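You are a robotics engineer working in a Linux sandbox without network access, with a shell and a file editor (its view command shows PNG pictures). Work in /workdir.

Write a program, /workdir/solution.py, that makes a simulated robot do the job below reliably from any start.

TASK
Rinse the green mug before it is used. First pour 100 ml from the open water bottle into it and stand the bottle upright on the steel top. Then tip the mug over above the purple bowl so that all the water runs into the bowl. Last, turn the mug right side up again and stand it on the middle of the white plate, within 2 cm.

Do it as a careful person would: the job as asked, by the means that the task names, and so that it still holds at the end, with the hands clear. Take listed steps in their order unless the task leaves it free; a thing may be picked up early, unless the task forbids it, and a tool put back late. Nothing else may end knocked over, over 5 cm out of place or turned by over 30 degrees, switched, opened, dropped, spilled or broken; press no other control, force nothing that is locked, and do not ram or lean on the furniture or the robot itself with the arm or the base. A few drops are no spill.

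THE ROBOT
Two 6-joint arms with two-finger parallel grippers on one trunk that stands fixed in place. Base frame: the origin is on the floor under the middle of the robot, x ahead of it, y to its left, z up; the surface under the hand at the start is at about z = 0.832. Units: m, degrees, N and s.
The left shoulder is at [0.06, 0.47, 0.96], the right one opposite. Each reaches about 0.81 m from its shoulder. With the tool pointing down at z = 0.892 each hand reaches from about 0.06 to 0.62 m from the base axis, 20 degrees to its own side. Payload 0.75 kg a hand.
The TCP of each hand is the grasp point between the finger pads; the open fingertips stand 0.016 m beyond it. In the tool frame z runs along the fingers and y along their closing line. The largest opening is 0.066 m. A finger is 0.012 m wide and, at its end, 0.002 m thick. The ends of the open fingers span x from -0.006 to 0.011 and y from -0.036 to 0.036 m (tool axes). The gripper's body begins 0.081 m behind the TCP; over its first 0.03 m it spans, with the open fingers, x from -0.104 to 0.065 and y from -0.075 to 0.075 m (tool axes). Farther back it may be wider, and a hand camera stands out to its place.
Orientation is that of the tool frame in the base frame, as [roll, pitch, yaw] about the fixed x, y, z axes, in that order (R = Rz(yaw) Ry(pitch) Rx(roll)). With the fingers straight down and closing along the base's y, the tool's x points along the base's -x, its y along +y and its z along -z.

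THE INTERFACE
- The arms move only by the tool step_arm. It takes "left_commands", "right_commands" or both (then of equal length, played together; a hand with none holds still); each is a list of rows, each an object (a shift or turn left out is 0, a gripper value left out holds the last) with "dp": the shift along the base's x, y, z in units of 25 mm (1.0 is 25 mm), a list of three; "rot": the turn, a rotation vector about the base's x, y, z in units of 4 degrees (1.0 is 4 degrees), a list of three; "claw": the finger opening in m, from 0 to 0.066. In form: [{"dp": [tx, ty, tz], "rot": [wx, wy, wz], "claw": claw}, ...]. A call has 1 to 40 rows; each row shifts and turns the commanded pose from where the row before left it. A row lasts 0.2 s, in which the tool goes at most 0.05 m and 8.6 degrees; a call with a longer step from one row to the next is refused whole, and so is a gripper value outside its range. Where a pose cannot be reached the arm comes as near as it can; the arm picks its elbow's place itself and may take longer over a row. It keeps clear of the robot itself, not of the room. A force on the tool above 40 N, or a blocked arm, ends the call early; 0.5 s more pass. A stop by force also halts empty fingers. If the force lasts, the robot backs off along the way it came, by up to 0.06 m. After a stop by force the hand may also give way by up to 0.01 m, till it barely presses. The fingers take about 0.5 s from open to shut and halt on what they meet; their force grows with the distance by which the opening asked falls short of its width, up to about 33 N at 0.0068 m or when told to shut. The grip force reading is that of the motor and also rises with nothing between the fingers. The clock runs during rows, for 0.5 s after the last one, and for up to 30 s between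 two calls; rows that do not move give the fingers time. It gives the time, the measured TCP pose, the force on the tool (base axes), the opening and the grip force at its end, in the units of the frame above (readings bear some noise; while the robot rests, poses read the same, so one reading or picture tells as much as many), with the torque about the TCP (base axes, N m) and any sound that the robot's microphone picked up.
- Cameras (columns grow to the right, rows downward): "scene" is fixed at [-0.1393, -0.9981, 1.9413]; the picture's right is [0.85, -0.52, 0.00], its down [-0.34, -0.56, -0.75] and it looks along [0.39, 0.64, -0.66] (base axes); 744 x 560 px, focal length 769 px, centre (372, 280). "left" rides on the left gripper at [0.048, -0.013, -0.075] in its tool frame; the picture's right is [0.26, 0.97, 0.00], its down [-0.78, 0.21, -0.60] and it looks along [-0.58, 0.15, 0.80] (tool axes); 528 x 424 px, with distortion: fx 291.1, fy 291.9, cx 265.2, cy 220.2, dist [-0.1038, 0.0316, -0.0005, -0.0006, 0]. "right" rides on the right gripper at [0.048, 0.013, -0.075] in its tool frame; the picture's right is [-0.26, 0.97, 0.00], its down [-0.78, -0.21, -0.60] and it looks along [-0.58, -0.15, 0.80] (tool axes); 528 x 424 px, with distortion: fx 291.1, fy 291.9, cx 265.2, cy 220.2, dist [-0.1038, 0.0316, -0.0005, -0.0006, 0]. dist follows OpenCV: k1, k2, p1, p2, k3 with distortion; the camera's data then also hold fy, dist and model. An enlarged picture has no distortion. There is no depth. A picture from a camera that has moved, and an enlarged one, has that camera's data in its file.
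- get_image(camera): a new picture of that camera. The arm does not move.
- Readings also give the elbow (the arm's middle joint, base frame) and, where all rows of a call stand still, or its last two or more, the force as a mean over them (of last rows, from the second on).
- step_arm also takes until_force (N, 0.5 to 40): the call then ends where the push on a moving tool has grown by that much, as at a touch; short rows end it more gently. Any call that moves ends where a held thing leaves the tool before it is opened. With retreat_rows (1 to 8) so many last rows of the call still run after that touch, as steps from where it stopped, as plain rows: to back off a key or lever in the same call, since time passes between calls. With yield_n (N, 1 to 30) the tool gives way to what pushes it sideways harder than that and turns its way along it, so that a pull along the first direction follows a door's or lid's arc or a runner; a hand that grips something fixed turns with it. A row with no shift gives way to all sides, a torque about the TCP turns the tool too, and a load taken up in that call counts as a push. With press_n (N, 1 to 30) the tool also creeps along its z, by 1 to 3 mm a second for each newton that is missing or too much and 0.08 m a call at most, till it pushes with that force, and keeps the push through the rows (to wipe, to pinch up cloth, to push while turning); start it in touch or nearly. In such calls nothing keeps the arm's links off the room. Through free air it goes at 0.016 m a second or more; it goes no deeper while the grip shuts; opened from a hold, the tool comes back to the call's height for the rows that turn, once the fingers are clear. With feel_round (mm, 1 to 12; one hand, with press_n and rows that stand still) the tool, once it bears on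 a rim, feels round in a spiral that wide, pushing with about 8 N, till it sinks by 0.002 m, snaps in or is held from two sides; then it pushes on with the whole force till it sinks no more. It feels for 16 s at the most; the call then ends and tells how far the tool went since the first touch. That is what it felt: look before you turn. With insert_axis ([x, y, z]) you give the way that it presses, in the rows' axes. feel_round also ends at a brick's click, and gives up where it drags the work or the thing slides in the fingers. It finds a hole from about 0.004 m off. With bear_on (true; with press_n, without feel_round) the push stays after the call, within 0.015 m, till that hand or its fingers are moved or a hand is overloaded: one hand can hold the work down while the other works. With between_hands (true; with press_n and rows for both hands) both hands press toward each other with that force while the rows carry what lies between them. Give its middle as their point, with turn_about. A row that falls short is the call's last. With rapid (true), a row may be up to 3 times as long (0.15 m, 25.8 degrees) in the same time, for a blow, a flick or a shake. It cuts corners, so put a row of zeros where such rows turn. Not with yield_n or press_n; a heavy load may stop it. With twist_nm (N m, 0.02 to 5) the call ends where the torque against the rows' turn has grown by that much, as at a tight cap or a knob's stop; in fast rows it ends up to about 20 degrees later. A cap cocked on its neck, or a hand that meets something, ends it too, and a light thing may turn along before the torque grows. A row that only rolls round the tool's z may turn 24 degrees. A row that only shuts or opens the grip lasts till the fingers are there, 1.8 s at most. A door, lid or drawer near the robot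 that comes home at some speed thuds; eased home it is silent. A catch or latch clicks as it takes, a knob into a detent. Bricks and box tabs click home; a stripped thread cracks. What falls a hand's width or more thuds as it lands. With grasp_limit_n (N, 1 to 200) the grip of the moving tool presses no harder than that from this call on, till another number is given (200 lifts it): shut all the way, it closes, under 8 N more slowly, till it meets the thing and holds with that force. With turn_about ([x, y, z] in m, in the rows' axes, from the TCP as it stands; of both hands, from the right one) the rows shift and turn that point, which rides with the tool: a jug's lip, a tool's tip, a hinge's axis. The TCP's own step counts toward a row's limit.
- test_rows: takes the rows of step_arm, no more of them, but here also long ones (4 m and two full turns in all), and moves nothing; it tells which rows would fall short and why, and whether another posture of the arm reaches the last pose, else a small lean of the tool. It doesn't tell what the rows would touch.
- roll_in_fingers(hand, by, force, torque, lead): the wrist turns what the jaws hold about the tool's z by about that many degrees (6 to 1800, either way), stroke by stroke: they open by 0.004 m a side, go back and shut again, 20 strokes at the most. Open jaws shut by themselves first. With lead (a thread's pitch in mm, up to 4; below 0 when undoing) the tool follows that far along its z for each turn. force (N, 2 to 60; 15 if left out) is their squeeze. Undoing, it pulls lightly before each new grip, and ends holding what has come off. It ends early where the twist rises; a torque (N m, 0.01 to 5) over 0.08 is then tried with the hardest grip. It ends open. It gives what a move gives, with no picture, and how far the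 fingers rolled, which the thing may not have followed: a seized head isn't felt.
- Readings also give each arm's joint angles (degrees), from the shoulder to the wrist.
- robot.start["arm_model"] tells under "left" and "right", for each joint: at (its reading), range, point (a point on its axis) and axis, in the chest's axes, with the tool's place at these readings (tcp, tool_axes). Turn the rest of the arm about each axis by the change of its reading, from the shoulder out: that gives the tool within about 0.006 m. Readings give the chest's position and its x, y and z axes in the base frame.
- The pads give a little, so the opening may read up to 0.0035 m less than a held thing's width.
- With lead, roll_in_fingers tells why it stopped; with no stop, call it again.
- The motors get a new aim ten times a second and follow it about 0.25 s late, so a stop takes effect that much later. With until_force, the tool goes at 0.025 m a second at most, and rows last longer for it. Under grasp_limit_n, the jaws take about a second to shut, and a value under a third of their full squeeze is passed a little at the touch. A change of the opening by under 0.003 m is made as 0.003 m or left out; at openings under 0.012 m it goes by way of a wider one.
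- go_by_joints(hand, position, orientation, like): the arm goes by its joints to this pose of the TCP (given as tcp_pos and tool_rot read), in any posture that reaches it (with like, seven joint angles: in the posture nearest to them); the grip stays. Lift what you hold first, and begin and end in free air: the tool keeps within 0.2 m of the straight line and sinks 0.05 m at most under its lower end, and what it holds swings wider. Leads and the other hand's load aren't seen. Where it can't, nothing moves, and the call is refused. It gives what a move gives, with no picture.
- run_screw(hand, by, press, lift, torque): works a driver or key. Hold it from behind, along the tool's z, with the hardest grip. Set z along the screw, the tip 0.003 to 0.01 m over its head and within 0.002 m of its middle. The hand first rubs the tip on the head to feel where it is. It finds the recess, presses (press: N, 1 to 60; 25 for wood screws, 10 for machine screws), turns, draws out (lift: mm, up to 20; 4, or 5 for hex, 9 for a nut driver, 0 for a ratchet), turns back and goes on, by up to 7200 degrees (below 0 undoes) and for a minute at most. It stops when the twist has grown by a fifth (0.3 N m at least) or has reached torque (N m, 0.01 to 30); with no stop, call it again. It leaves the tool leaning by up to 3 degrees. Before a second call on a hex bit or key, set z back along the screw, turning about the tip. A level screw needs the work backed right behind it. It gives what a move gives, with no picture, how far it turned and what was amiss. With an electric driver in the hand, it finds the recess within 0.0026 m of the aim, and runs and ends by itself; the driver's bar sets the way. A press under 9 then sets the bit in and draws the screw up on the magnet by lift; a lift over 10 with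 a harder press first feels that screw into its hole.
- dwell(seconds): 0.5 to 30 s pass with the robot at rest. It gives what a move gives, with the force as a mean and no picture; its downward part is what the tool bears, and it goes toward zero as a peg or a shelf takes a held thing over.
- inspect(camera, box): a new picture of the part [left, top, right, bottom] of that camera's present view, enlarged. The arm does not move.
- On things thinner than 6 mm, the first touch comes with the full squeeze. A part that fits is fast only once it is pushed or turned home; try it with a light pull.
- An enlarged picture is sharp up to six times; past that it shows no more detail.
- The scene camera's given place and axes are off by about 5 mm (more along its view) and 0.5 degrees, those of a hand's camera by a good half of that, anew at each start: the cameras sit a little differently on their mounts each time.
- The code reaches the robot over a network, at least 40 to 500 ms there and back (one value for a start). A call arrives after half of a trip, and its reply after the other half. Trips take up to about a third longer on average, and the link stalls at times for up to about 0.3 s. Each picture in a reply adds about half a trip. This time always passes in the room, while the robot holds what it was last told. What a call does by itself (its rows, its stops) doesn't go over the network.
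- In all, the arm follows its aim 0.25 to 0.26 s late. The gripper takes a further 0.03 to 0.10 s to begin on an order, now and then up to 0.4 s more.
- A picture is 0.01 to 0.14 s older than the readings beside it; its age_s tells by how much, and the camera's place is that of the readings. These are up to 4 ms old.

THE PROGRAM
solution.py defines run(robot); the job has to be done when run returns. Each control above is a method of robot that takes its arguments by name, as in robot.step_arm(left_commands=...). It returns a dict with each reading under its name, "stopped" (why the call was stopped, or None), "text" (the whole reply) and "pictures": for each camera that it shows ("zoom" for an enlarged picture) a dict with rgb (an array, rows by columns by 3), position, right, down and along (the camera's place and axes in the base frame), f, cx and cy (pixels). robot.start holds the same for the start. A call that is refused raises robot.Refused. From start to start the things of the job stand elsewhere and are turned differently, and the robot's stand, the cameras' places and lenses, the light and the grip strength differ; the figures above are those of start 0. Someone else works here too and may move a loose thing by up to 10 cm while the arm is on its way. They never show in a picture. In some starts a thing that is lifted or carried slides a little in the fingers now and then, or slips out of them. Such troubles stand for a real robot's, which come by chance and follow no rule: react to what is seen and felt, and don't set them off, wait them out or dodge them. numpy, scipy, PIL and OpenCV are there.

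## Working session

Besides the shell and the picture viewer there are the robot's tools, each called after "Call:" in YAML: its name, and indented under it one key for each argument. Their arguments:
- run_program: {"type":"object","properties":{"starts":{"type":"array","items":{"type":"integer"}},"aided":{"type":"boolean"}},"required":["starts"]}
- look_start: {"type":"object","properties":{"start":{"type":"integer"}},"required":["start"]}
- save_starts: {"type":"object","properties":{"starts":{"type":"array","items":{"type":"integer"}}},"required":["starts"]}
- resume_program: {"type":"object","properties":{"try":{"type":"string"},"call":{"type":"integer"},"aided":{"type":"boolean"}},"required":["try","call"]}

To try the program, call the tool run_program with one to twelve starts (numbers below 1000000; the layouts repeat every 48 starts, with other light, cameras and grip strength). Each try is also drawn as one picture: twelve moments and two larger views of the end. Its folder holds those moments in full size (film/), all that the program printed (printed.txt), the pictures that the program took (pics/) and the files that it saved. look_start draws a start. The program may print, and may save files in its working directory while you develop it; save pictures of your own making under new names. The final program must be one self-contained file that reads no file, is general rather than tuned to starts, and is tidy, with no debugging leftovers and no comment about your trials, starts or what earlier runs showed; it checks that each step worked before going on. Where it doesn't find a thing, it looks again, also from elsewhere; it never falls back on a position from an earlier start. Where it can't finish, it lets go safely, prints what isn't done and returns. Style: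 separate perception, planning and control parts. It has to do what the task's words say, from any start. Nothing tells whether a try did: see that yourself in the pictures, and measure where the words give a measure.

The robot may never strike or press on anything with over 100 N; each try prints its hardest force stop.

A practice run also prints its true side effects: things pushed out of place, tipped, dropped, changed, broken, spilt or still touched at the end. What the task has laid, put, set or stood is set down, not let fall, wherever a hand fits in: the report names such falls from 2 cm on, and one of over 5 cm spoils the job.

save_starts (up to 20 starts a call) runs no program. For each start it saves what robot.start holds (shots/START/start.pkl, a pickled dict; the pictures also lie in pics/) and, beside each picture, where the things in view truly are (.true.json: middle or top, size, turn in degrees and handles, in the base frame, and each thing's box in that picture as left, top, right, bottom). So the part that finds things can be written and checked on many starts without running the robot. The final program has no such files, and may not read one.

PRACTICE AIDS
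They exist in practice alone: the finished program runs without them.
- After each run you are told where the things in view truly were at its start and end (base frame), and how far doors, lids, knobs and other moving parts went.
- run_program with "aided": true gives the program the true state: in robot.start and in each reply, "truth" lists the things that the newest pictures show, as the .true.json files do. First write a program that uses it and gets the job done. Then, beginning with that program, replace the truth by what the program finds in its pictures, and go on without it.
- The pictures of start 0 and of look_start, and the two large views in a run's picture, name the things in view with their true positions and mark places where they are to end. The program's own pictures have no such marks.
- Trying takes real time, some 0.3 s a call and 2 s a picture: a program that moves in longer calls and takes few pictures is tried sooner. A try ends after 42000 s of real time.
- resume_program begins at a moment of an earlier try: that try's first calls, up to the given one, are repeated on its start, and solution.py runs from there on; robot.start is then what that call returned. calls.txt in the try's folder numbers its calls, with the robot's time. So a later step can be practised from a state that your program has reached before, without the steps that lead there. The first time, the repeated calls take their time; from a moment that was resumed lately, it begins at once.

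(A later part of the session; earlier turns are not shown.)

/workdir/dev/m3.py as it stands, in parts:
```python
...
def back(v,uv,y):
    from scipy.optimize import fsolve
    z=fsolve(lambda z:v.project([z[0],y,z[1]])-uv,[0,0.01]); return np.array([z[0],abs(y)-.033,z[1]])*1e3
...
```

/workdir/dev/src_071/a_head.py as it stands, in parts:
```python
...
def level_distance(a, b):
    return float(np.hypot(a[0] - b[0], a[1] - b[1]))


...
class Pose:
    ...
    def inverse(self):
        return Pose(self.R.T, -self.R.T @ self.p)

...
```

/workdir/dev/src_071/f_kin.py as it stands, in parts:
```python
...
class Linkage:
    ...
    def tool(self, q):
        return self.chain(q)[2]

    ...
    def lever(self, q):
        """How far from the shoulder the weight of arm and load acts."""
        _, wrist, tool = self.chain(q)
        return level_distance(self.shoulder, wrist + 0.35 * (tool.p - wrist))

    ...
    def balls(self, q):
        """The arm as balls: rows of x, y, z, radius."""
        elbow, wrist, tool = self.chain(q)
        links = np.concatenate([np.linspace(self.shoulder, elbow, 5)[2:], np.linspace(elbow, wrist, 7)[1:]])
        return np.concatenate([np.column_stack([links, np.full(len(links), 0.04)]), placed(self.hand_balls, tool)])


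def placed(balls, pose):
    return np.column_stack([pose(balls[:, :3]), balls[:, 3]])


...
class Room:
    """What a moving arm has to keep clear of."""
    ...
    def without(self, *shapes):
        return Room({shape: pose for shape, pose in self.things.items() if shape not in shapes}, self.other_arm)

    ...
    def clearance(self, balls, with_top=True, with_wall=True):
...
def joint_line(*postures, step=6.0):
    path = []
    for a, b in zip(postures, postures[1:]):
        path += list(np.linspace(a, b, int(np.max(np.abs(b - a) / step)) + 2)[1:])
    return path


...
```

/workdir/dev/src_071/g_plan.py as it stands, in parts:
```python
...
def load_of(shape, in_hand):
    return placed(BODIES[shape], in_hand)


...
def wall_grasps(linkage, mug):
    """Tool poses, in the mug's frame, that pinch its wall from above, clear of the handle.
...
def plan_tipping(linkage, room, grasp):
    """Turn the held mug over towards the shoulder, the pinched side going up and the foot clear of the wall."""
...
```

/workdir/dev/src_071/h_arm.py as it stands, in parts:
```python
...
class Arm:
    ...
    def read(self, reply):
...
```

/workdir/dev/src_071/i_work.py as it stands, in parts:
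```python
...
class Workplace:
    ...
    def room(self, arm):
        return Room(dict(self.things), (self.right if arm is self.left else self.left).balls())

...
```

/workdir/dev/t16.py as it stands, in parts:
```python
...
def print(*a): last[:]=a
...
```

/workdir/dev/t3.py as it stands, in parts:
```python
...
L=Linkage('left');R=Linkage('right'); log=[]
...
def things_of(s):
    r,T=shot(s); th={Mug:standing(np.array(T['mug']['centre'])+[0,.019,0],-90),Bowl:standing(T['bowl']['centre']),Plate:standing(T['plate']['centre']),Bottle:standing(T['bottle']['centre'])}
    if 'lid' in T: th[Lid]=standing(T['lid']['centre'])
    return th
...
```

```bash
cd /workdir; cat src/k_pour.py src/l_job.py; cat dev/p13.py dev/t21.py dev/t22.py dev/build.py dev/base.py; cat dev/p20.py
```

```text
# ======================================================================================
# Control: pouring
# ======================================================================================

class Pouring:
    """The right hand tilts the bottle while the left hand's camera watches its mouth and the water."""
    TARGET, ENOUGH, FIRST_POUR = 100.0, 97.0, 90.0                # ml
    DRY_TILT = 45.0                              # nothing runs out up to here

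    def __init__(self, work, hand, millilitres):
        self.work, self.hand, self.arm, self.camera = work, hand, hand.arm, work.left.camera
        self.millilitres = millilitres
        self.aim = work.things[Mug]              # the mug's place as the right arm reads it
        self.mug = self.camera.sight_near(Mug, Pose(p=self.aim.p), 0.06)
        if self.mug is None:
            raise Lost("the mug is not where it was")
        self.plan = first_good(pour_options(hand.linkage, hand.room(), [self.arm.pose], self.arm.joints), "pour")[1]
        self.tilt, self.gauge = 0.0, None

    def run(self):
        self.lead_up()
        tilt, rate = self.DRY_TILT + 4.0, None
        for _ in range(12):
            tilt, rate = self.top_up(tilt, rate) if rate else self.pour(tilt)
            if self.millilitres >= self.ENOUGH:
                return
            if rate is None or self.has_slid():
                self.take_aim()
        raise Trouble("the water does not run")

    def has_slid(self):
        return self.hand.measure_hold() > 0.006

    def tool_at(self, tilt):
        lip_height = np.interp(tilt, POUR_TILTS, self.plan.lip_heights)
        return pour_pose(self.aim, self.plan.ahead, tilt, lip_height) @ self.hand.in_hand.inverse()

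    def look(self):
        """A picture of the mug and the bottle's mouth, if the mug still stands where it did."""
        view = self.camera.look_closely(self.mug(0.105 * UP), 0.068)
        fit = refine(view, Mug, self.mug, 0.003, 0.3)
        if fit.support < 0.45 or fit.value.gap(self.mug)[0] > 0.004:
            raise Lost("the mug was moved")
        return view

    def expected_bottle(self):
        """The bottle's pose as the left camera should see it."""
        return self.mug @ Pose(p=-self.aim.p) @ self.arm.pose @ self.hand.in_hand

    def aim_by(self, bottle):
        """Correct the aim by where the left camera sees the bottle. Gives the size of the correction."""
        miss = self.mug.R.T @ (bottle(Bottle.ring) - self.expected_bottle()(Bottle.ring))
        print("  aim", round(self.tilt, 1), miss * 1e3)  #DBG
        self.aim = self.aim.shifted(-miss)
        return np.linalg.norm(miss)

    def lead_up(self):
        """Bring the bottle, tilted but not running, to where its mouth is seen over the mug."""
        self.hand.carry(self.tool_at(0.0), step=0.015)
        self.look()
        self.hand.measure_hold()
        self.hand.carry(*map(self.tool_at, (10.0, 20.0, 30.0, 40.0, self.DRY_TILT)), step=0.015, turn=4.0)
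        self.tilt = self.DRY_TILT
        self.take_aim()
        self.hand.trail += [self.tool_at(tilt) @ self.hand.in_hand for tilt in POUR_TILTS[POUR_TILTS > self.DRY_TILT]]
        self.gauge = WaterGauge(self.look(), self.mug)

    def take_aim(self):
        """Search for the bottle's mouth while nothing runs, and bring it to its place."""
        self.hand.measure_hold()
        self.hand.check_seat(BottleHand.MOST_SLIDE if self.millilitres < 60.0 else 0.033)
        for _ in range(4):
            self.arm.settle(self.tool_at(self.tilt), within=0.004)
            bottle = self.camera.sight_near(Bottle, self.expected_bottle(), 0.06)
            if bottle is None:
                raise Lost("the bottle's mouth does not show")
            if self.aim_by(bottle) < 0.005:
                break

    def tilt_to(self, tilt):
        self.tilt = tilt
        self.arm.move(self.tool_at(tilt), step=0.02, turn=8.0)
        self.hand.check_hold()

    def pour(self, tilt):
        """Tilt on as long as the flow is too thin, and stop it just short of the target.

        Gives the last tilt and the flow at that tilt; no flow if the bottle slid in the fingers."""
        readings, flow, slid = [], 3.0, False
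        rate = 0  #DBG
        caution = np.interp(self.millilitres, [20.0, 70.0], [1.0, 0.4])
        try:
            while tilt < POUR_TILTS[-1]:
                before = self.arm.time
                self.tilt_to(tilt)
                view = self.look()
                fit = refine(view, Bottle, self.expected_bottle(), 0.004, 3.0)
                slid = (fit.support < 0.55 or self.aim_by(fit.value) > 0.005) and self.has_slid()
                if slid:
                    break
                held = self.gauge.millilitres(view)
                print("  pour", self.arm.time, round(tilt, 1), held and round(held, 1), round(self.gauge.step, 3), round(fit.support, 2), round(rate, 1))  #DBG
                if held is None and not readings:
                    tilt += caution * np.interp(tilt, [70.0, 82.0], [2.5, 1.3])
                    continue
                if held is None:
                    break
                readings = (readings or [(before - 1.0, self.millilitres)]) + [(self.arm.time, held)]
                rate, held = trend(readings)
                flow = max(rate, trend(readings, span=7.0)[0], 3.0)        # waves may hide the rise for a while
                cycle = self.arm.time - before
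                if held + rate * 1.1 * cycle >= self.FIRST_POUR:
                    break
                if rate < np.clip((self.TARGET - held) / 5.0, 3.0, 8.0):
                    tilt += np.interp(tilt, [70.0, 85.0], [1.4, 0.6])
        finally:
            self.tilt_to(max(self.tilt - 14.0, self.DRY_TILT))
        self.measure()
        return (tilt - 3.0, None) if slid else (tilt, flow)

    def top_up(self, tilt, rate):
        """Let the water run for as long as the missing amount takes."""
        before, resting = self.millilitres, self.tool_at(self.tilt)
        seconds = min((self.TARGET - before) / rate, 5.0)
        running = self.tool_at(min(tilt, POUR_TILTS[-1]))
        down, up = glide(self.arm.pose, running, turn=4.0), glide(running, resting, turn=8.0)
        self.arm.follow(down + [running] * int(seconds / 0.2) + up)
        self.measure()
        flow = (self.millilitres - before) / seconds
        return (tilt + 1.0, rate) if flow < 0.6 * rate else (tilt, flow)

    def measure(self):
        """Read the gauge once the water is calm."""
        self.arm.rest(2.5)
        self.millilitres = self.gauge.millilitres(self.look()) or self.millilitres
        print("@@ measured", round(self.millilitres, 1), round(self.gauge.step, 3), round(self.gauge.level * 1e3, 2))  #DBG


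def trend(readings, span=3.5):
    """Slope and last value of a line through the newest of these (time, value) readings."""
    times, values = np.array(readings).T
    newest = np.arange(len(times)) >= min(np.searchsorted(times, times[-1] - span), len(times) - 3)
    slope, last = np.polyfit(times[newest] - times[-1], values[newest], 1)
    return max(float(slope), 0.0), float(last)


# ======================================================================================
# Control: the job
# ======================================================================================

Step = namedtuple("Step", "name action needed")


class Job:
    ATTEMPTS = 6

    def __init__(self, robot):
        self.work = Workplace(robot)
        self.mug, self.bottle = MugHand(self.work, self.work.left), BottleHand(self.work, self.work.right)
        self.troubles = (Trouble, robot.Refused, ValueError, ArithmeticError, cv2.error)
        self.millilitres = 0.0
        self.steps = [Step("pour 100 ml into the mug", self.fill, (Bottle, Mug, Bowl, Plate)),
                      Step("stand the bottle on the top", self.bottle.stand, (Bottle, Mug, Bowl, Plate)),
                      Step("empty the mug into the bowl", self.mug.empty, (Mug, Bowl, Plate)),
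                      Step("stand the mug on the plate", self.mug.stand_on_plate, (Mug, Plate))]

    def run(self):
        """Do the steps in their order; after trouble, put things down, look anew and try again."""
        failures, looked = 0, False
        while self.steps and failures < self.ATTEMPTS:
            step = self.steps[0]
            looked = looked or self.attempt("look around", partial(self.look_around, step.needed))
            if looked and self.attempt(step.name, step.action):
                self.steps.pop(0)
                failures = 0
            else:
                failures, looked = failures + 1, False
                self.withdraw()
        self.withdraw()
        print("Not done: " + "; ".join(step.name for step in self.steps) if self.steps else "The job is done.")

    def attempt(self, name, action):
        """Tells whether the action went through."""
        try:
            action()
        except self.troubles as trouble:
            print(f"Trouble while trying to {name}: {trouble}")
            if not isinstance(trouble, Trouble): print(__import__("traceback").format_exc())  #DBG
            return False
        return True

    def look_around(self, needed):
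        self.work.survey(needed)
        self.mug.find_handle()

    def withdraw(self):
        """Put down what the hands hold and take them clear of the things."""
        self.attempt("turn the hand back", self.mug.turn_back)
        for hand in (self.bottle, self.mug):
            for _ in range(3):
                if hand.holds():
                    self.attempt(f"put the {hand.shape.name} down", hand.put_back)
            self.attempt("let go", hand.let_go)
            self.attempt("withdraw", partial(self.work.go_home, hand.arm))

    def fill(self):
        if self.millilitres >= Pouring.ENOUGH:
            return
        work, left = self.work, self.work.left
        if filling_ease(left.linkage, work.right.linkage, work.room(left), work.things[Mug]) < 0.6:
            self.mug.relocate()
        work.go_to(left, first_good(watch_options(left.linkage, work.room(left)), "watch the mug"))
        work.refresh(Mug, Plate, Bowl)
        self.bottle.take()
        pouring = Pouring(work, self.bottle, self.millilitres)
        try:
            pouring.run()
        finally:
            self.millilitres = pouring.millilitres
            print(f"The mug holds {self.millilitres:.0f} ml.")


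def run(robot):
    Job(robot).run()
def run(robot):
    job=Job(robot); job.ATTEMPTS=4
    job.work.things[Bottle]=standing([.4,-.3]); N=(Mug,Bowl,Plate)
    job.steps=[Step('relocate',job.mug.relocate,N)]+job.steps[2:]
    job.run()
exec(open('/workdir/dev/t3.py').read().split("if __name__")[0])
for s,b in ((24,(.742,.195)),(41,(.757,.246))):
    th=things_of(s); th[Bowl]=standing(b,z=.837); g=next(wall_grasps(L,th[Mug])); tp=plan_tipping(L,Room(th),g)
    print(tp.off)
    for t,q,n in zip(TIP_TILTS,tp.forth,tp.back): print(t,q[[1,2,4]].round(1),n[[1,2,4]].round(1),round(L.lever(q),3),round(L.lever(n),3))
    a=Arm.__new__(Arm); a.linkage=L; a.joints=tp.forth[-1]+[0,.4,-.8,0,0,0]; a.pose=L.tool(a.joints); a.note_stop()
    path=joint_line(a.joints,*tp.back[::-1],step=np.array([2.0, 1.5, 3.0, 6.0, 5.1, 7.0]))
    print(a.joints)
    for c in a.leading(path)[:14]: print('   ',a.nearest_posture(c,a.joints)[[1,2,4]].round(1), min(L.postures(c),key=lambda q:abs(q[3]))[[1,2,4]].round(1))
exec(open('/workdir/dev/t3.py').read().split("if __name__")[0])
HOME=np.array([35.1,24.5,33,0,123,60.1])
def worst(ps): return round(max([L.lever(b) for a,b in zip(ps,ps[1:]) if b[1]<a[1]-.05]+[0]),3)
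for s in range(48):
    th=things_of(s); room=Room(th,R.balls(HOME)); g=th[Mug]
    if filling_ease(L,R,room,g)<.6: g=fg(filling_options(L,R,room),'place')
    th[Mug]=g; room=Room(th,R.balls(HOME)); ri=fg(rinse_options(L,room,g),'rinse',.5); tp=plan_tipping(L,room,ri[1])
    q=try_path(L,room.without(Mug),mug_approach(L,g,ri[1]),ri[0]).postures[-1]
    ps=try_carry(L,room,[L.tool(q)],ri[1],tp.beside,start=q).postures
    sd=fg(set_down_options(L,room,ps[-1],ri[1],th[Plate](.009*UP)),'set',.8)
    print(s,'plate' if g.p[2]>TOP_Z else 'top',worst(ps),round(L.lever(ps[-1]),3),'end',round(L.lever(L.postures(holding(L,sd,ri[1]))[0]),3),flush=True)
import sys,glob
final='--final' in sys.argv; extra=[a for a in sys.argv[1:] if a!='--final']
text=''.join(open(f).read() for f in sorted(glob.glob('/workdir/src/*.py')))
if final: text=''.join(l for l in text.splitlines(True) if '#DBG' not in l)
else: text+='\n\n'+open('/workdir/dev/dbg.py').read()
for f in extra: text+='\n\n'+open(f).read()
open('/workdir/solution.py','w').write(text); compile(text,'solution.py','exec'); print(len(text.splitlines()),'lines')
import sys,pickle,json,glob,time,os; sys.path.insert(0,'/workdir/dev')
for f in sorted(glob.glob('/workdir/src/*.py')): exec(compile(open(f).read(),f,'exec'))
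from tools import load,montage,facing
np.set_printoptions(precision=3,suppress=True,linewidth=200)
def shot(s):
    r=pickle.load(open(f'/workdir/shots/{s}/start.pkl','rb')); T={}
    for c in('scene','left','right'):
        for t in json.load(open(f'/workdir/shots/{s}/pics/000_{c}.true.json'))['things']: T[t['name'].split()[-1]]=t
    return r,T
def tq(a):
    L=a.linkage; w=L.chain(a.joints)[1]
    return np.array([a.force@(L.chain(a.joints+.01*np.eye(6)[j])[1]-w)/np.radians(.01) for j in (1,2)])
def run(robot):
    job=Job(robot); job.ATTEMPTS=4; N=(Mug,Bowl,Plate); job.work.things[Bottle]=standing([.4,-.3])
    for _ in range(3):
        job.look_around(N)
        if job.attempt('empty',job.mug.empty): break
        job.withdraw()
    a=job.work.left; L=a.linkage; a.rest(0.7); print('@@ T',a.time)
    base=job.mug.tipping.forth[-1].copy(); base[1]=52
    for q2,q4 in ((64.,-98),(64,-86),(58,-80),(52.,-74),(52,-58),(50,-35)):
        out=[]
        for ws,we in ((1.5,.7),(1.5,.7),(.6,.3),(.3,.15),(.15,.1)):
            if ws<.2 and q2>55 or ws>1 and q4>-60 and out: continue
            q=base.copy(); q[4]=q4; q[2]=q2
            try:
                for _ in range(2):
                    if np.abs(q-a.joints).max()>.7: a.trace(joint_line(a.joints,q,step=np.array([1,1,1,1,3,1.])))
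            except Trouble: pass
            s=a.joints.copy(); n=int(4.6/ws)
            a.send(a.leading([s+k*np.array([0,-ws,-we,0,ws+we,0]) for k in range(1,n+1)]))
            out.append('%.2f:%s%s%s'%(ws,(a.joints-s)[1:3].round(1),tq(a).round(1),a.stopped[11:17] if a.stopped else ''))
            if not a.stopped and a.joints[1]>s[1]-1.5:
                a.rest(3.); out.append('wait %.1f %s'%(a.joints[1]-s[1],tq(a).round(1)))
        print('@@',round(L.lever(q),3),*[' '.join(o.split()) for o in out],a.width)
```

```bash
cd /workdir; python3 dev/t21.py; cat dev/t3.py; cat dev/dbg.py; for s in 984 992; do grep -h '@@' runs/075_start$s/printed.txt; done
```

```text
0.06381002735399165
0.0 [30.2 51.7 98.2] [30.2 51.7 98.2] 0.5 0.5
10.0 [30.2 51.7 88.2] [30.2 51.7 88.2] 0.512 0.512
20.0 [30.2 51.7 78.2] [30.2 51.7 78.2] 0.523 0.523
30.0 [30.7 51.7 67.7] [30.7 51.7 67.7] 0.537 0.537
40.0 [42.2 33.9 63.9] [32.2 51.7 56.2] 0.582 0.554
50.0 [47.2 34.8 48. ] [37.2 52.4 40.4] 0.611 0.583
60.0 [51.7 35.9 32.4] [42.2 53.7 24.2] 0.633 0.605
70.0 [51.7 39.9 18.4] [42.2 53.7 14.2] 0.638 0.61
80.0 [51.7 44.9  3.4] [42.2 53.7  4.2] 0.639 0.613
90.0 [ 51.7  49.9 -11.6] [42.2 53.7 -5.8] 0.636 0.614
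100.0 [ 51.7  51.9 -23.6] [ 42.2  53.7 -15.8] 0.633 0.613
110.0 [ 51.7  51.9 -33.6] [ 42.2  53.7 -25.8] 0.63 0.61
120.0 [ 51.7  51.9 -43.6] [ 42.2  53.7 -35.8] 0.625 0.605
130.0 [ 51.7  51.9 -53.6] [ 42.2  53.7 -45.8] 0.618 0.598
140.0 [ 51.7  51.9 -63.6] [ 42.2  53.7 -55.8] 0.609 0.589
150.0 [ 51.7  51.9 -73.6] [ 42.2  53.7 -65.8] 0.599 0.579
[ 21.961  52.084  51.104   0.    -73.588 -90.   ]
    [ 49.7  51.  -72.6] [ 49.7  51.  -72.6]
    [ 47.7  50.3 -71.3] [ 47.7  50.3 -71.3]
    [ 46.   49.9 -69.1] [ 46.   49.9 -69.1]
    [ 44.3  49.5 -67. ] [ 44.3  49.5 -67. ]
    [ 52.1  51.1 -73.6] [ 42.7  49.1 -64.9]
    [ 52.1  51.1 -73.6] [ 41.   48.6 -62.8]
    [ 52.1  51.1 -73.6] [ 39.3  48.2 -60.7]
    [ 52.1  51.1 -73.6] [ 40.5  50.2 -62.3]
    [ 52.1  51.1 -73.6] [ 42.1  51.5 -63.6]
    [ 52.1  51.1 -73.6] [ 42.1  54.1 -66. ]
    [ 52.1  51.1 -73.6] [ 42.1  54.1 -60.6]
    [ 52.1  51.1 -73.6] [ 42.2  54.1 -55.6]
    [ 52.1  51.1 -73.6] [ 42.2  54.1 -50.6]
    [ 52.1  51.1 -73.6] [ 42.2  54.1 -45.6]
0.060592306842457894
0.0 [30.2 51.7 98.2] [30.2 51.7 98.2] 0.5 0.5
10.0 [30.2 51.7 88.2] [30.2 51.7 88.2] 0.512 0.512
20.0 [30.2 51.7 78.2] [30.2 51.7 78.2] 0.523 0.523
30.0 [30.7 51.7 67.7] [30.7 51.7 67.7] 0.537 0.537
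40.0 [42.2 33.9 63.9] [32.2 51.7 56.2] 0.582 0.554
50.0 [47.2 34.8 48. ] [37.2 52.4 40.4] 0.611 0.583
60.0 [51.7 35.9 32.4] [42.2 53.7 24.2] 0.633 0.605
70.0 [51.7 39.9 18.4] [42.2 53.7 14.2] 0.638 0.61
80.0 [51.7 44.9  3.4] [42.2 53.7  4.2] 0.639 0.613
90.0 [ 51.7  49.9 -11.6] [42.2 53.7 -5.8] 0.636 0.614
100.0 [ 51.7  51.9 -23.6] [ 42.2  53.7 -15.8] 0.633 0.613
110.0 [ 51.7  51.9 -33.6] [ 42.2  53.7 -25.8] 0.63 0.61
120.0 [ 51.7  51.9 -43.6] [ 42.2  53.7 -35.8] 0.625 0.605
130.0 [ 51.7  51.9 -53.6] [ 42.2  53.7 -45.8] 0.618 0.598
140.0 [ 51.7  51.9 -63.6] [ 42.2  53.7 -55.8] 0.609 0.589
150.0 [ 51.7  51.9 -73.6] [ 42.2  53.7 -65.8] 0.599 0.579
[ 17.816  52.084  51.104  -0.    -73.588 -90.   ]
    [ 49.7  51.  -72.6] [ 49.7  51.  -72.6]
    [ 47.7  50.3 -71.3] [ 47.7  50.3 -71.3]
    [ 46.   49.9 -69.1] [ 46.   49.9 -69.1]
    [ 44.3  49.5 -67. ] [ 44.3  49.5 -67. ]
    [ 52.1  51.1 -73.6] [ 42.7  49.1 -64.9]
    [ 52.1  51.1 -73.6] [ 41.   48.6 -62.8]
    [ 52.1  51.1 -73.6] [ 39.3  48.2 -60.7]
    [ 52.1  51.1 -73.6] [ 40.5  50.2 -62.3]
    [ 52.1  51.1 -73.6] [ 42.1  51.5 -63.6]
    [ 52.1  51.1 -73.6] [ 42.1  54.1 -66. ]
    [ 52.1  51.1 -73.6] [ 42.1  54.1 -60.6]
    [ 52.1  51.1 -73.6] [ 42.2  54.1 -55.6]
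    [ 52.1  51.1 -73.6] [ 42.2  54.1 -50.6]
    [ 52.1  51.1 -73.6] [ 42.2  54.1 -45.6]
exec(open('/workdir/dev/base.py').read())
import builtins
L=Linkage('left');R=Linkage('right'); log=[]
def fg(o,w,ample=.95):
    n=0; best=(-1,None); t=time.time()
    for x in o:
        n+=1; best=max(best,x,key=lambda p:p[0])
        if best[0]>=ample: break
    log.append('%s %.2f/%d'%(w,best[0],n)); return best[1]
def things_of(s):
    r,T=shot(s); th={Mug:standing(np.array(T['mug']['centre'])+[0,.019,0],-90),Bowl:standing(T['bowl']['centre']),Plate:standing(T['plate']['centre']),Bottle:standing(T['bottle']['centre'])}
    if 'lid' in T: th[Lid]=standing(T['lid']['centre'])
    return th
def gs(g): return '%d/%d'%(azimuth_of(g.p),wrap(g.yaw-azimuth_of(g.p)))
if __name__=='__main__':
  for s in eval(sys.argv[1]):
    t=time.time(); th=things_of(s); HOME=np.array([35.1,24.5,33,0,123,60.1]); room=Room(th,R.balls(HOME)); log.clear()
    g=fg(filling_options(L,R,room),'place')
    if g is None: print(s,log); continue
    mv=fg(mug_move_options(L,room,th[Mug],g),'move'); th[Mug]=g; room=Room(th,R.balls(HOME))
    w=fg(watch_options(L,room),'watch'); b=fg(bottle_options(R,Room(th,L.balls(w))),'bot'); p=fg(pour_options(R,Room(th,L.balls(w))),'pour'); ri=fg(rinse_options(L,room,g),'rinse',.5); x=''
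    if ri:
        tp=plan_tipping(L,room,ri[1]); q=try_carry(L,room,mug_approach(L,g,ri[1]),ri[1],tp.beside).postures[-1]
        up=joint_line(q,tp.forth[0],step=1.5); log.append('rise %.2f/%d'%(min(room.without(Mug).clearance(placed(load_of(Mug,ri[1].inverse()),L.tool(u)),False) for u in up)/.02,len(up)))
        if abs(q-tp.forth[0]).max()>40: log.append('JUMP 0/%s'%(q-tp.forth[0]))
        room=Room(th,R.balls(fg(witness_options(R,Room(th,L.balls(q)),th[Plate](.065*UP)),'wit')))
        sd=fg(set_down_options(L,room,q,ri[1],th[Plate](.009*UP)),'set',.8); x=sd and 'lean %d'%(180-holding(L,sd,ri[1]).tilt)+' steps %d span %.2f'%(len(low_way(L,room,g,tp.beside,ri[1])),L.span_at(q))
    print(s,g.p,round(level_distance(g.p,L.shoulder),2),mv and gs(mv[1]),ri and gs(ri[1]),x,*[l for l in log if float(l.split()[1].split('/')[0])<.95],'%.0fs'%(time.time()-t))
np.set_printoptions(precision=4,suppress=True,linewidth=200)
_N=[0]
def draw(view,edges,tag):
    im=np.ascontiguousarray(view.rgb[:,:,::-1].astype(np.uint8))
    im[view.free<.5]//=2
    for e in edges:
        ok=np.broadcast_to(e.in_sight,len(e.points))
        for u,k in zip(view.project(e.points),ok):
            if k and np.abs(u).max()<3000: cv2.circle(im,(int(u[0]*8-4),int(u[1]*8-4)),6,(0,0,255),-1,cv2.LINE_AA,3)
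    _N[0]+=1; cv2.imwrite('d%03d_%s.jpg'%(_N[0],tag),im)
def truth_of(robot,*names,camera='scene'):
    T={t['name'].split()[-1]:t for t in robot.get_image(camera=camera).get('truth',[])}
    for n in names: print('   TRUTH',{k:v for k,v in T.get(n,{}).items() if k not in('box',)})
    return T
import builtins
_log=open('log.txt','w')
def print(*a):
    s=' '.join(map(str,a)); _log.write(s+'\n'); _log.flush()
    if s.startswith('@@') or not s.startswith((' ','mount')): builtins.print(s)

def brief(t): return t and (t['centre'],t.get('tilt'))

def track(hand,tag):
    if 'truth' not in hand.arm.robot.start or hand.in_hand is None: return
    t=truth_of(hand.arm.robot,camera=hand.arm.side).get(hand.shape.name)
    if t is None: return print('    track',tag,'unseen')
    P=hand.arm.pose@hand.in_hand; c=P([0.019,0,0.0475] if hand.shape is Mug else [0,0,0.1065])
    print('    track',hand.shape.name,tag,round(hand.arm.time),'err',((np.array(t['centre'])-c)*1e3).round(0),'tilt',t.get('tilt',0),round(P.tilt),'at',t['centre'],'w',hand.arm.width)
def tip_error(hand,bowl):
    T=truth_of(hand.arm.robot,camera='left'); T.update(truth_of(hand.arm.robot))
    if 'mug' not in T or 'bowl' not in T: return ''
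    c=(hand.arm.pose@hand.in_hand)([0.019,0,0.0475]); e=(np.array(T['mug']['centre'])-T['bowl']['centre'])-(c-bowl([0,0,.0475]))
    return 'err rad/tan/z',(e@rot_z(bearing(hand.linkage,bowl.p))*1e3).round().tolist(),T['mug'].get('tilt'),'lever',round(hand.linkage.lever(hand.arm.joints),3)
def torques(arm,reply=None):
    L=arm.linkage; q=arm.joints; T=L.tool(q); out=[]
    for j in range(6):
        d=np.zeros(6); d[j]=0.01; U=L.tool(q+d); h=np.radians(0.01)
        out.append((arm.force@(U.p-T.p)+arm.torque@np.radians(to_rotvec(U.R@T.R.T)))/h)
    return np.array(out)
@@ took -136 96 0.0053 [-18.  -3.   6.] lean 1
@@ brim 0.059 [ 0.   0.1  1.1 -0.2 -0.8 -0. ] ('err rad/tan/z', [-11.0, -14.0, 4.0], 49, 'lever', 0.609)
@@ tipped [-0.1  1.2 -0.5  0.2  0.6  0.1] ('err rad/tan/z', [-12.0, -19.0, 7.0], 148, 'lever', 0.602)
@@ T 81.5
@@ 0.565 1.50:[-5.5 -1.5][6.4 3.5] 1.50:[-4.1 -1.9][6.7 3.6] 0.60:[-3.7 -1.7][6.6 3.7] 0.30:[-4.2 -1.8][7.1 4. ] 0.005
@@ 0.578 1.50:[-3.8 -2.2][7.1 3.9] 1.50:[-4. -2.3][7. 3.9] 0.60:[-3.9 -1.7][7.3 3.9] 0.30:[-3.4 -2.9][7.1 3.9] 0.005
@@ stop left stopped in row 3 (left hand):  [-24.6   9.6  -3.9] [ 23.  50.  56.  -0. -74. -90.] 0.56 128.4
@@ 0.59 1.50:[-0.4 -2.1][-0.3 1.1]row 4 1.50:[-1.3 -2.2][13.6 4.4] wait -1.2 [14.1 4. ] 0.60:[-3.1 -3.2][7.4 4. ] 0.30:[-3.4 -3.3][7.3 3.3] 0.005
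@@ anchored left [-0.  -6.8  2.3  0.1 -1.   0.1] (np.float64(0.07127071668877194), np.float64(5.409479761892107))
@@ stop left stopped in row 2 (left hand):  [-10.6   2.9  -2.7] [ 23.  52.  47.   0. -66. -90.] 0.576 149.0
@@ 0.599 1.50:[-0.1 -4.5][14.4 4.8] wait -0.1 [15.1 5.2] 1.50:[-1. -2.5][-0.3 1.2]row 3 0.60:[-3.3 -4.2][7.8 3.6] 0.30:[-4. -2.2][7. 3.8] 0.15:[-2.6 -5.7][6.9 3.8] 0.005
@@ 0.615 1.50:[-0. -3.][-0. -1.2]row 4 0.60:[ 0. -3.1][ 0. -0.5]row 8 0.30:[-0. -1.3][-0.7 0.4]row 7 0.15:[-0.1 -2.8][-0.6 -0.5]row 22 0.005
@@ stop left stopped in row 5 (left hand):  [-23.5  10.1  -1.2] [ 23.  52.  51.   0. -40. -90.] 0.57 196.7
@@ 0.631 1.50:[-0.1 -4.3][-0.5 -1.4]row 4 0.60:[ 0. -1.8][-0. 0.2]row 8 0.30:[ 0. -1.7][-0.6 -0.1]row 13 0.15:[-0. -4.9][ 0.8 -0.5]row 28 0.005
@@ took -106 96 0.0052 [-1. -3.  4.] lean 0
@@ brim 0.065 [-0.   0.3  0.5  0.5  0.  -0.2] ('err rad/tan/z', [7.0, -16.0, 1.0], 48, 'lever', 0.606)
@@ tipped [-0.   1.  -0.3 -0.3  0.   0.2] ('err rad/tan/z', [11.0, -27.0, 4.0], 147, 'lever', 0.595)
@@ T 68.9
@@ 0.565 1.50:[-4.4 -1.9][7.2 3.6] 1.50:[-4.1 -1.9][7.1 3.8] 0.60:[-3.6 -2.1][7.2 3.7] 0.30:[-4.2 -1.9][7.1 3.4] 0.005
@@ anchored left [-0.1 -6.9 -1.1 -0.2  0.1 -0. ] (np.float64(0.08952150056791548), np.float64(7.8834656749700205))
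@@ stop left stopped in row 2 (left hand):  [-19.6   4.8  -3.5] [ 12.  51.  63.   1. -80. -90.] 0.545 92.9
@@ stop left stopped in row 2 (left hand):  [-22.3   5.7  -3.4] [ 12.  50.  59.   1. -72. -90.] 0.555 98.8
@@ 0.578 1.50:[-1.2 -1.7][14.6 4.2] wait -1.3 [14.8 4.4] 1.50:[-0.8 -4.3][14.5 4.2] wait -0.8 [14.6 4.4] 0.60:[-3.2 -3.1][7.1 3.6] 0.30:[-3.5 -3.3][7.4 3.9] 0.005
@@ 0.59 1.50:[-0.6 -3.6][14.5 3.6] wait -0.6 [14.9 2.6] 1.50:[-0.3 -3.3][-0.1 -1. ]row 4 0.60:[-3.5 -2.7][7.4 3.7] 0.30:[-4. -2.5][7.1 3.6] 0.005
@@ 0.599 1.50:[-0.1 -3.3][-0.5 -0.4]row 4 1.50:[-0. -3.6][-0.2 0.5]row 4 0.60:[-3.2 -3.8][6.8 3.6] 0.30:[-3. -4.][7.6 3.9] 0.15:[-3.1 -4.6][6.9 3.5] 0.005
@@ 0.615 1.50:[ 0. -3.1][-0.1 -1.1]row 4 0.60:[-0.1 -3.4][ 0.5 -1. ]row 8 0.30:[-0.2 -3.4][ 0. -1.3]row 15 0.15:[-0.2 -2.8][0.7 0. ]row 24 0.0049
@@ 0.631 1.50:[-0.1 -2.3][ 0.4 -1. ]row 4 0.60:[-0.1 -4.3][0.5 0.2]row 8 0.30:[-0.1 -3.5][ 0. -1.2]row 16 0.15:[-0.3 -5. ][0.2 1. ]row 30 0.005
```

```bash
cd /workdir; cat > dev/t23.py <<'E'
exec(open('/workdir/dev/t3.py').read().split("if __name__")[0])
rows=[]
for s in range(48):
    th=things_of(s); g=next(wall_grasps(L,th[Mug])); room=Room(th); tp=plan_tipping(L,room,g); load=load_of(Mug,g.inverse()); rm=room.without(Mug)
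    cl=lambda ps:min(rm.clearance(np.concatenate([L.balls(q),placed(load,L.tool(q))])) for q in ps)
    way=joint_line(tp.forth[-1],*tp.back[::-1],step=2.)
    worst=max([L.lever(a) for a,b in zip([tp.forth[-1]]+way,way) if b[1]<a[1]-.05]+[0])
    rows.append((round(level_distance(th[Bowl].p,L.shoulder),3),s,tp.forth[0][[1,2,4]].round(),tp.forth[6][[1,2,4]].round(),tp.forth[10][[1,2,4]].round(),tp.forth[-1][[1,2,4]].round(),tp.back[-1][[1,2,4]].round(),round(worst,3),round(cl(tp.forth[10:]),3),round(cl(way),3)))
for r in sorted(rows,key=lambda r:r[0]): print(*r)
E
python3 dev/t23.py
```

```text
0.508 42 [ -6. 104.  82.] [ 10. 106.   4.] [ 11. 122. -53.] [  11.  122. -103.] [ 11. 106. -87.] 0.449 0.057 0.023
0.515 40 [ -5. 102.  83.] [ 11. 104.   5.] [ 12. 120. -53.] [  12.  120. -103.] [ 12. 104. -87.] 0.456 0.057 0.023
0.516 31 [ -5. 102.  83.] [ 11. 104.   5.] [ 12. 120. -52.] [  12.  120. -102.] [ 12. 104. -86.] 0.457 0.057 0.023
0.575 9 [ 7. 87. 86.] [21. 88. 10.] [ 22. 105. -47.] [ 22. 105. -97.] [ 22.  89. -81.] 0.516 0.056 0.024
0.6 6 [13. 79. 88.] [26. 81. 13.] [ 27.  97. -44.] [ 27.  97. -94.] [ 27.  81. -78.] 0.541 0.056 0.024
0.63 28 [20. 69. 91.] [32. 71. 17.] [ 33.  87. -40.] [ 33.  87. -90.] [ 33.  71. -74.] 0.571 0.057 0.023
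0.656 34 [26. 58. 95.] [38. 60. 21.] [ 39.  76. -35.] [ 39.  76. -85.] [ 39.  60. -69.] 0.597 0.059 0.022
0.658 21 [27. 58. 95.] [38. 59. 22.] [ 39.  76. -35.] [ 39.  76. -85.] [ 39.  60. -69.] 0.599 0.059 0.023
0.667 17 [30. 53. 97.] [41. 55. 24.] [ 42.  71. -33.] [ 42.  71. -83.] [ 42.  55. -67.] 0.608 0.061 0.022
0.672 39 [31. 52. 98.] [42. 53. 25.] [ 43.  70. -32.] [ 43.  70. -82.] [ 43.  54. -66.] 0.611 0.056 0.025
0.677 0 [31. 52. 98.] [42. 54. 24.] [ 43.  70. -32.] [ 43.  70. -82.] [ 43.  54. -66.] 0.611 0.057 0.026
0.688 12 [31. 52. 98.] [43. 54. 24.] [ 43.  70. -32.] [ 43.  70. -82.] [ 43.  54. -66.] 0.606 0.05 0.032
0.69 36 [31. 52. 98.] [43. 54. 24.] [ 43.  70. -32.] [ 43.  70. -82.] [ 43.  54. -66.] 0.606 0.049 0.033
0.692 3 [31. 52. 98.] [43. 54. 24.] [ 43.  70. -32.] [ 43.  70. -82.] [ 43.  54. -66.] 0.606 0.048 0.035
0.693 8 [31. 52. 98.] [43. 54. 24.] [ 43.  70. -32.] [ 43.  70. -82.] [ 43.  54. -66.] 0.606 0.048 0.035
0.695 15 [31. 52. 98.] [43. 53. 24.] [ 43.  69. -32.] [ 43.  69. -82.] [ 43.  54. -66.] 0.606 0.048 0.037
0.696 7 [31. 52. 98.] [43. 52. 24.] [ 43.  68. -32.] [ 43.  68. -82.] [ 43.  54. -66.] 0.606 0.048 0.037
0.7 2 [31. 52. 98.] [45. 50. 25.] [ 45.  66. -31.] [ 45.  66. -81.] [ 43.  54. -66.] 0.606 0.048 0.038
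0.7 29 [31. 52. 98.] [45. 50. 25.] [ 45.  66. -31.] [ 45.  66. -81.] [ 43.  54. -66.] 0.606 0.048 0.037
0.703 18 [31. 52. 98.] [46. 48. 26.] [ 46.  64. -30.] [ 46.  64. -80.] [ 43.  54. -66.] 0.606 0.048 0.037
0.704 19 [31. 52. 98.] [46. 48. 26.] [ 46.  64. -30.] [ 46.  64. -80.] [ 43.  54. -66.] 0.606 0.049 0.038
0.705 20 [31. 52. 98.] [46. 47. 27.] [ 46.  63. -29.] [ 46.  63. -79.] [ 43.  54. -66.] 0.606 0.046 0.038
0.708 11 [31. 52. 98.] [47. 46. 27.] [ 47.  62. -29.] [ 47.  62. -79.] [ 43.  54. -66.] 0.606 0.049 0.038
0.709 5 [31. 52. 98.] [47. 45. 28.] [ 47.  61. -28.] [ 47.  61. -78.] [ 43.  54. -66.] 0.606 0.049 0.039
0.709 16 [31. 52. 98.] [48. 45. 28.] [ 48.  61. -28.] [ 48.  61. -78.] [ 43.  54. -66.] 0.606 0.05 0.038
0.714 47 [31. 52. 98.] [49. 42. 29.] [ 49.  58. -27.] [ 49.  58. -77.] [ 43.  54. -66.] 0.606 0.05 0.038
0.715 22 [31. 52. 98.] [50. 41. 30.] [ 50.  57. -26.] [ 50.  57. -76.] [ 43.  54. -66.] 0.606 0.027 0.036
0.716 30 [31. 52. 98.] [50. 40. 30.] [ 50.  56. -26.] [ 50.  56. -76.] [ 43.  54. -66.] 0.606 0.028 0.037
0.718 37 [31. 52. 98.] [51. 39. 31.] [ 51.  55. -25.] [ 51.  55. -75.] [ 43.  54. -66.] 0.606 0.051 0.036
0.719 13 [31. 52. 98.] [48. 44. 28.] [ 48.  60. -28.] [ 48.  60. -78.] [ 43.  54. -66.] 0.606 0.026 0.029
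0.721 10 [31. 52. 98.] [52. 37. 32.] [ 52.  53. -24.] [ 52.  53. -74.] [ 43.  54. -66.] 0.606 0.051 0.036
0.722 4 [31. 52. 98.] [52. 36. 32.] [ 52.  52. -24.] [ 52.  52. -74.] [ 43.  54. -66.] 0.606 0.031 0.035
0.726 43 [31. 52. 98.] [52. 36. 32.] [ 52.  52. -24.] [ 52.  52. -74.] [ 43.  54. -66.] 0.606 0.049 0.033
0.728 45 [31. 52. 98.] [52. 36. 32.] [ 52.  52. -24.] [ 52.  52. -74.] [ 43.  54. -66.] 0.606 0.049 0.032
0.728 46 [31. 52. 98.] [49. 42. 29.] [ 49.  58. -27.] [ 49.  58. -77.] [ 43.  54. -66.] 0.606 0.027 0.032
0.729 44 [31. 52. 98.] [52. 36. 32.] [ 52.  52. -24.] [ 52.  52. -74.] [ 43.  54. -66.] 0.606 0.048 0.032
0.73 25 [31. 52. 98.] [52. 36. 32.] [ 52.  52. -24.] [ 52.  52. -74.] [ 43.  54. -66.] 0.606 0.047 0.032
0.73 27 [31. 52. 98.] [52. 36. 32.] [ 52.  52. -24.] [ 52.  52. -74.] [ 43.  54. -66.] 0.606 0.047 0.032
0.73 32 [31. 52. 98.] [50. 39. 30.] [ 50.  55. -26.] [ 50.  55. -76.] [ 43.  54. -66.] 0.606 0.022 0.032
0.73 38 [31. 52. 98.] [50. 39. 30.] [ 50.  55. -26.] [ 50.  55. -76.] [ 43.  54. -66.] 0.606 0.026 0.032
0.731 33 [31. 52. 98.] [52. 36. 32.] [ 52.  52. -24.] [ 52.  52. -74.] [ 43.  54. -66.] 0.606 0.046 0.03
0.732 23 [31. 52. 98.] [52. 36. 32.] [ 52.  52. -24.] [ 52.  52. -74.] [ 43.  54. -66.] 0.606 0.046 0.03
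0.734 35 [31. 52. 98.] [52. 36. 32.] [ 52.  52. -24.] [ 52.  52. -74.] [ 43.  54. -66.] 0.606 0.033 0.029
0.735 26 [31. 52. 98.] [52. 36. 32.] [ 52.  52. -24.] [ 52.  52. -74.] [ 43.  54. -66.] 0.606 0.045 0.031
0.738 41 [31. 52. 98.] [52. 36. 32.] [ 52.  52. -24.] [ 52.  52. -74.] [ 43.  54. -66.] 0.606 0.036 0.028
0.744 1 [31. 52. 98.] [52. 36. 32.] [ 52.  52. -24.] [ 52.  52. -74.] [ 43.  54. -66.] 0.606 0.041 0.025
0.745 14 [31. 52. 98.] [52. 36. 32.] [ 52.  52. -24.] [ 52.  52. -74.] [ 43.  54. -66.] 0.606 0.04 0.025
0.747 24 [31. 52. 98.] [52. 36. 32.] [ 52.  52. -24.] [ 52.  52. -74.] [ 43.  54. -66.] 0.606 0.04 0.024
```

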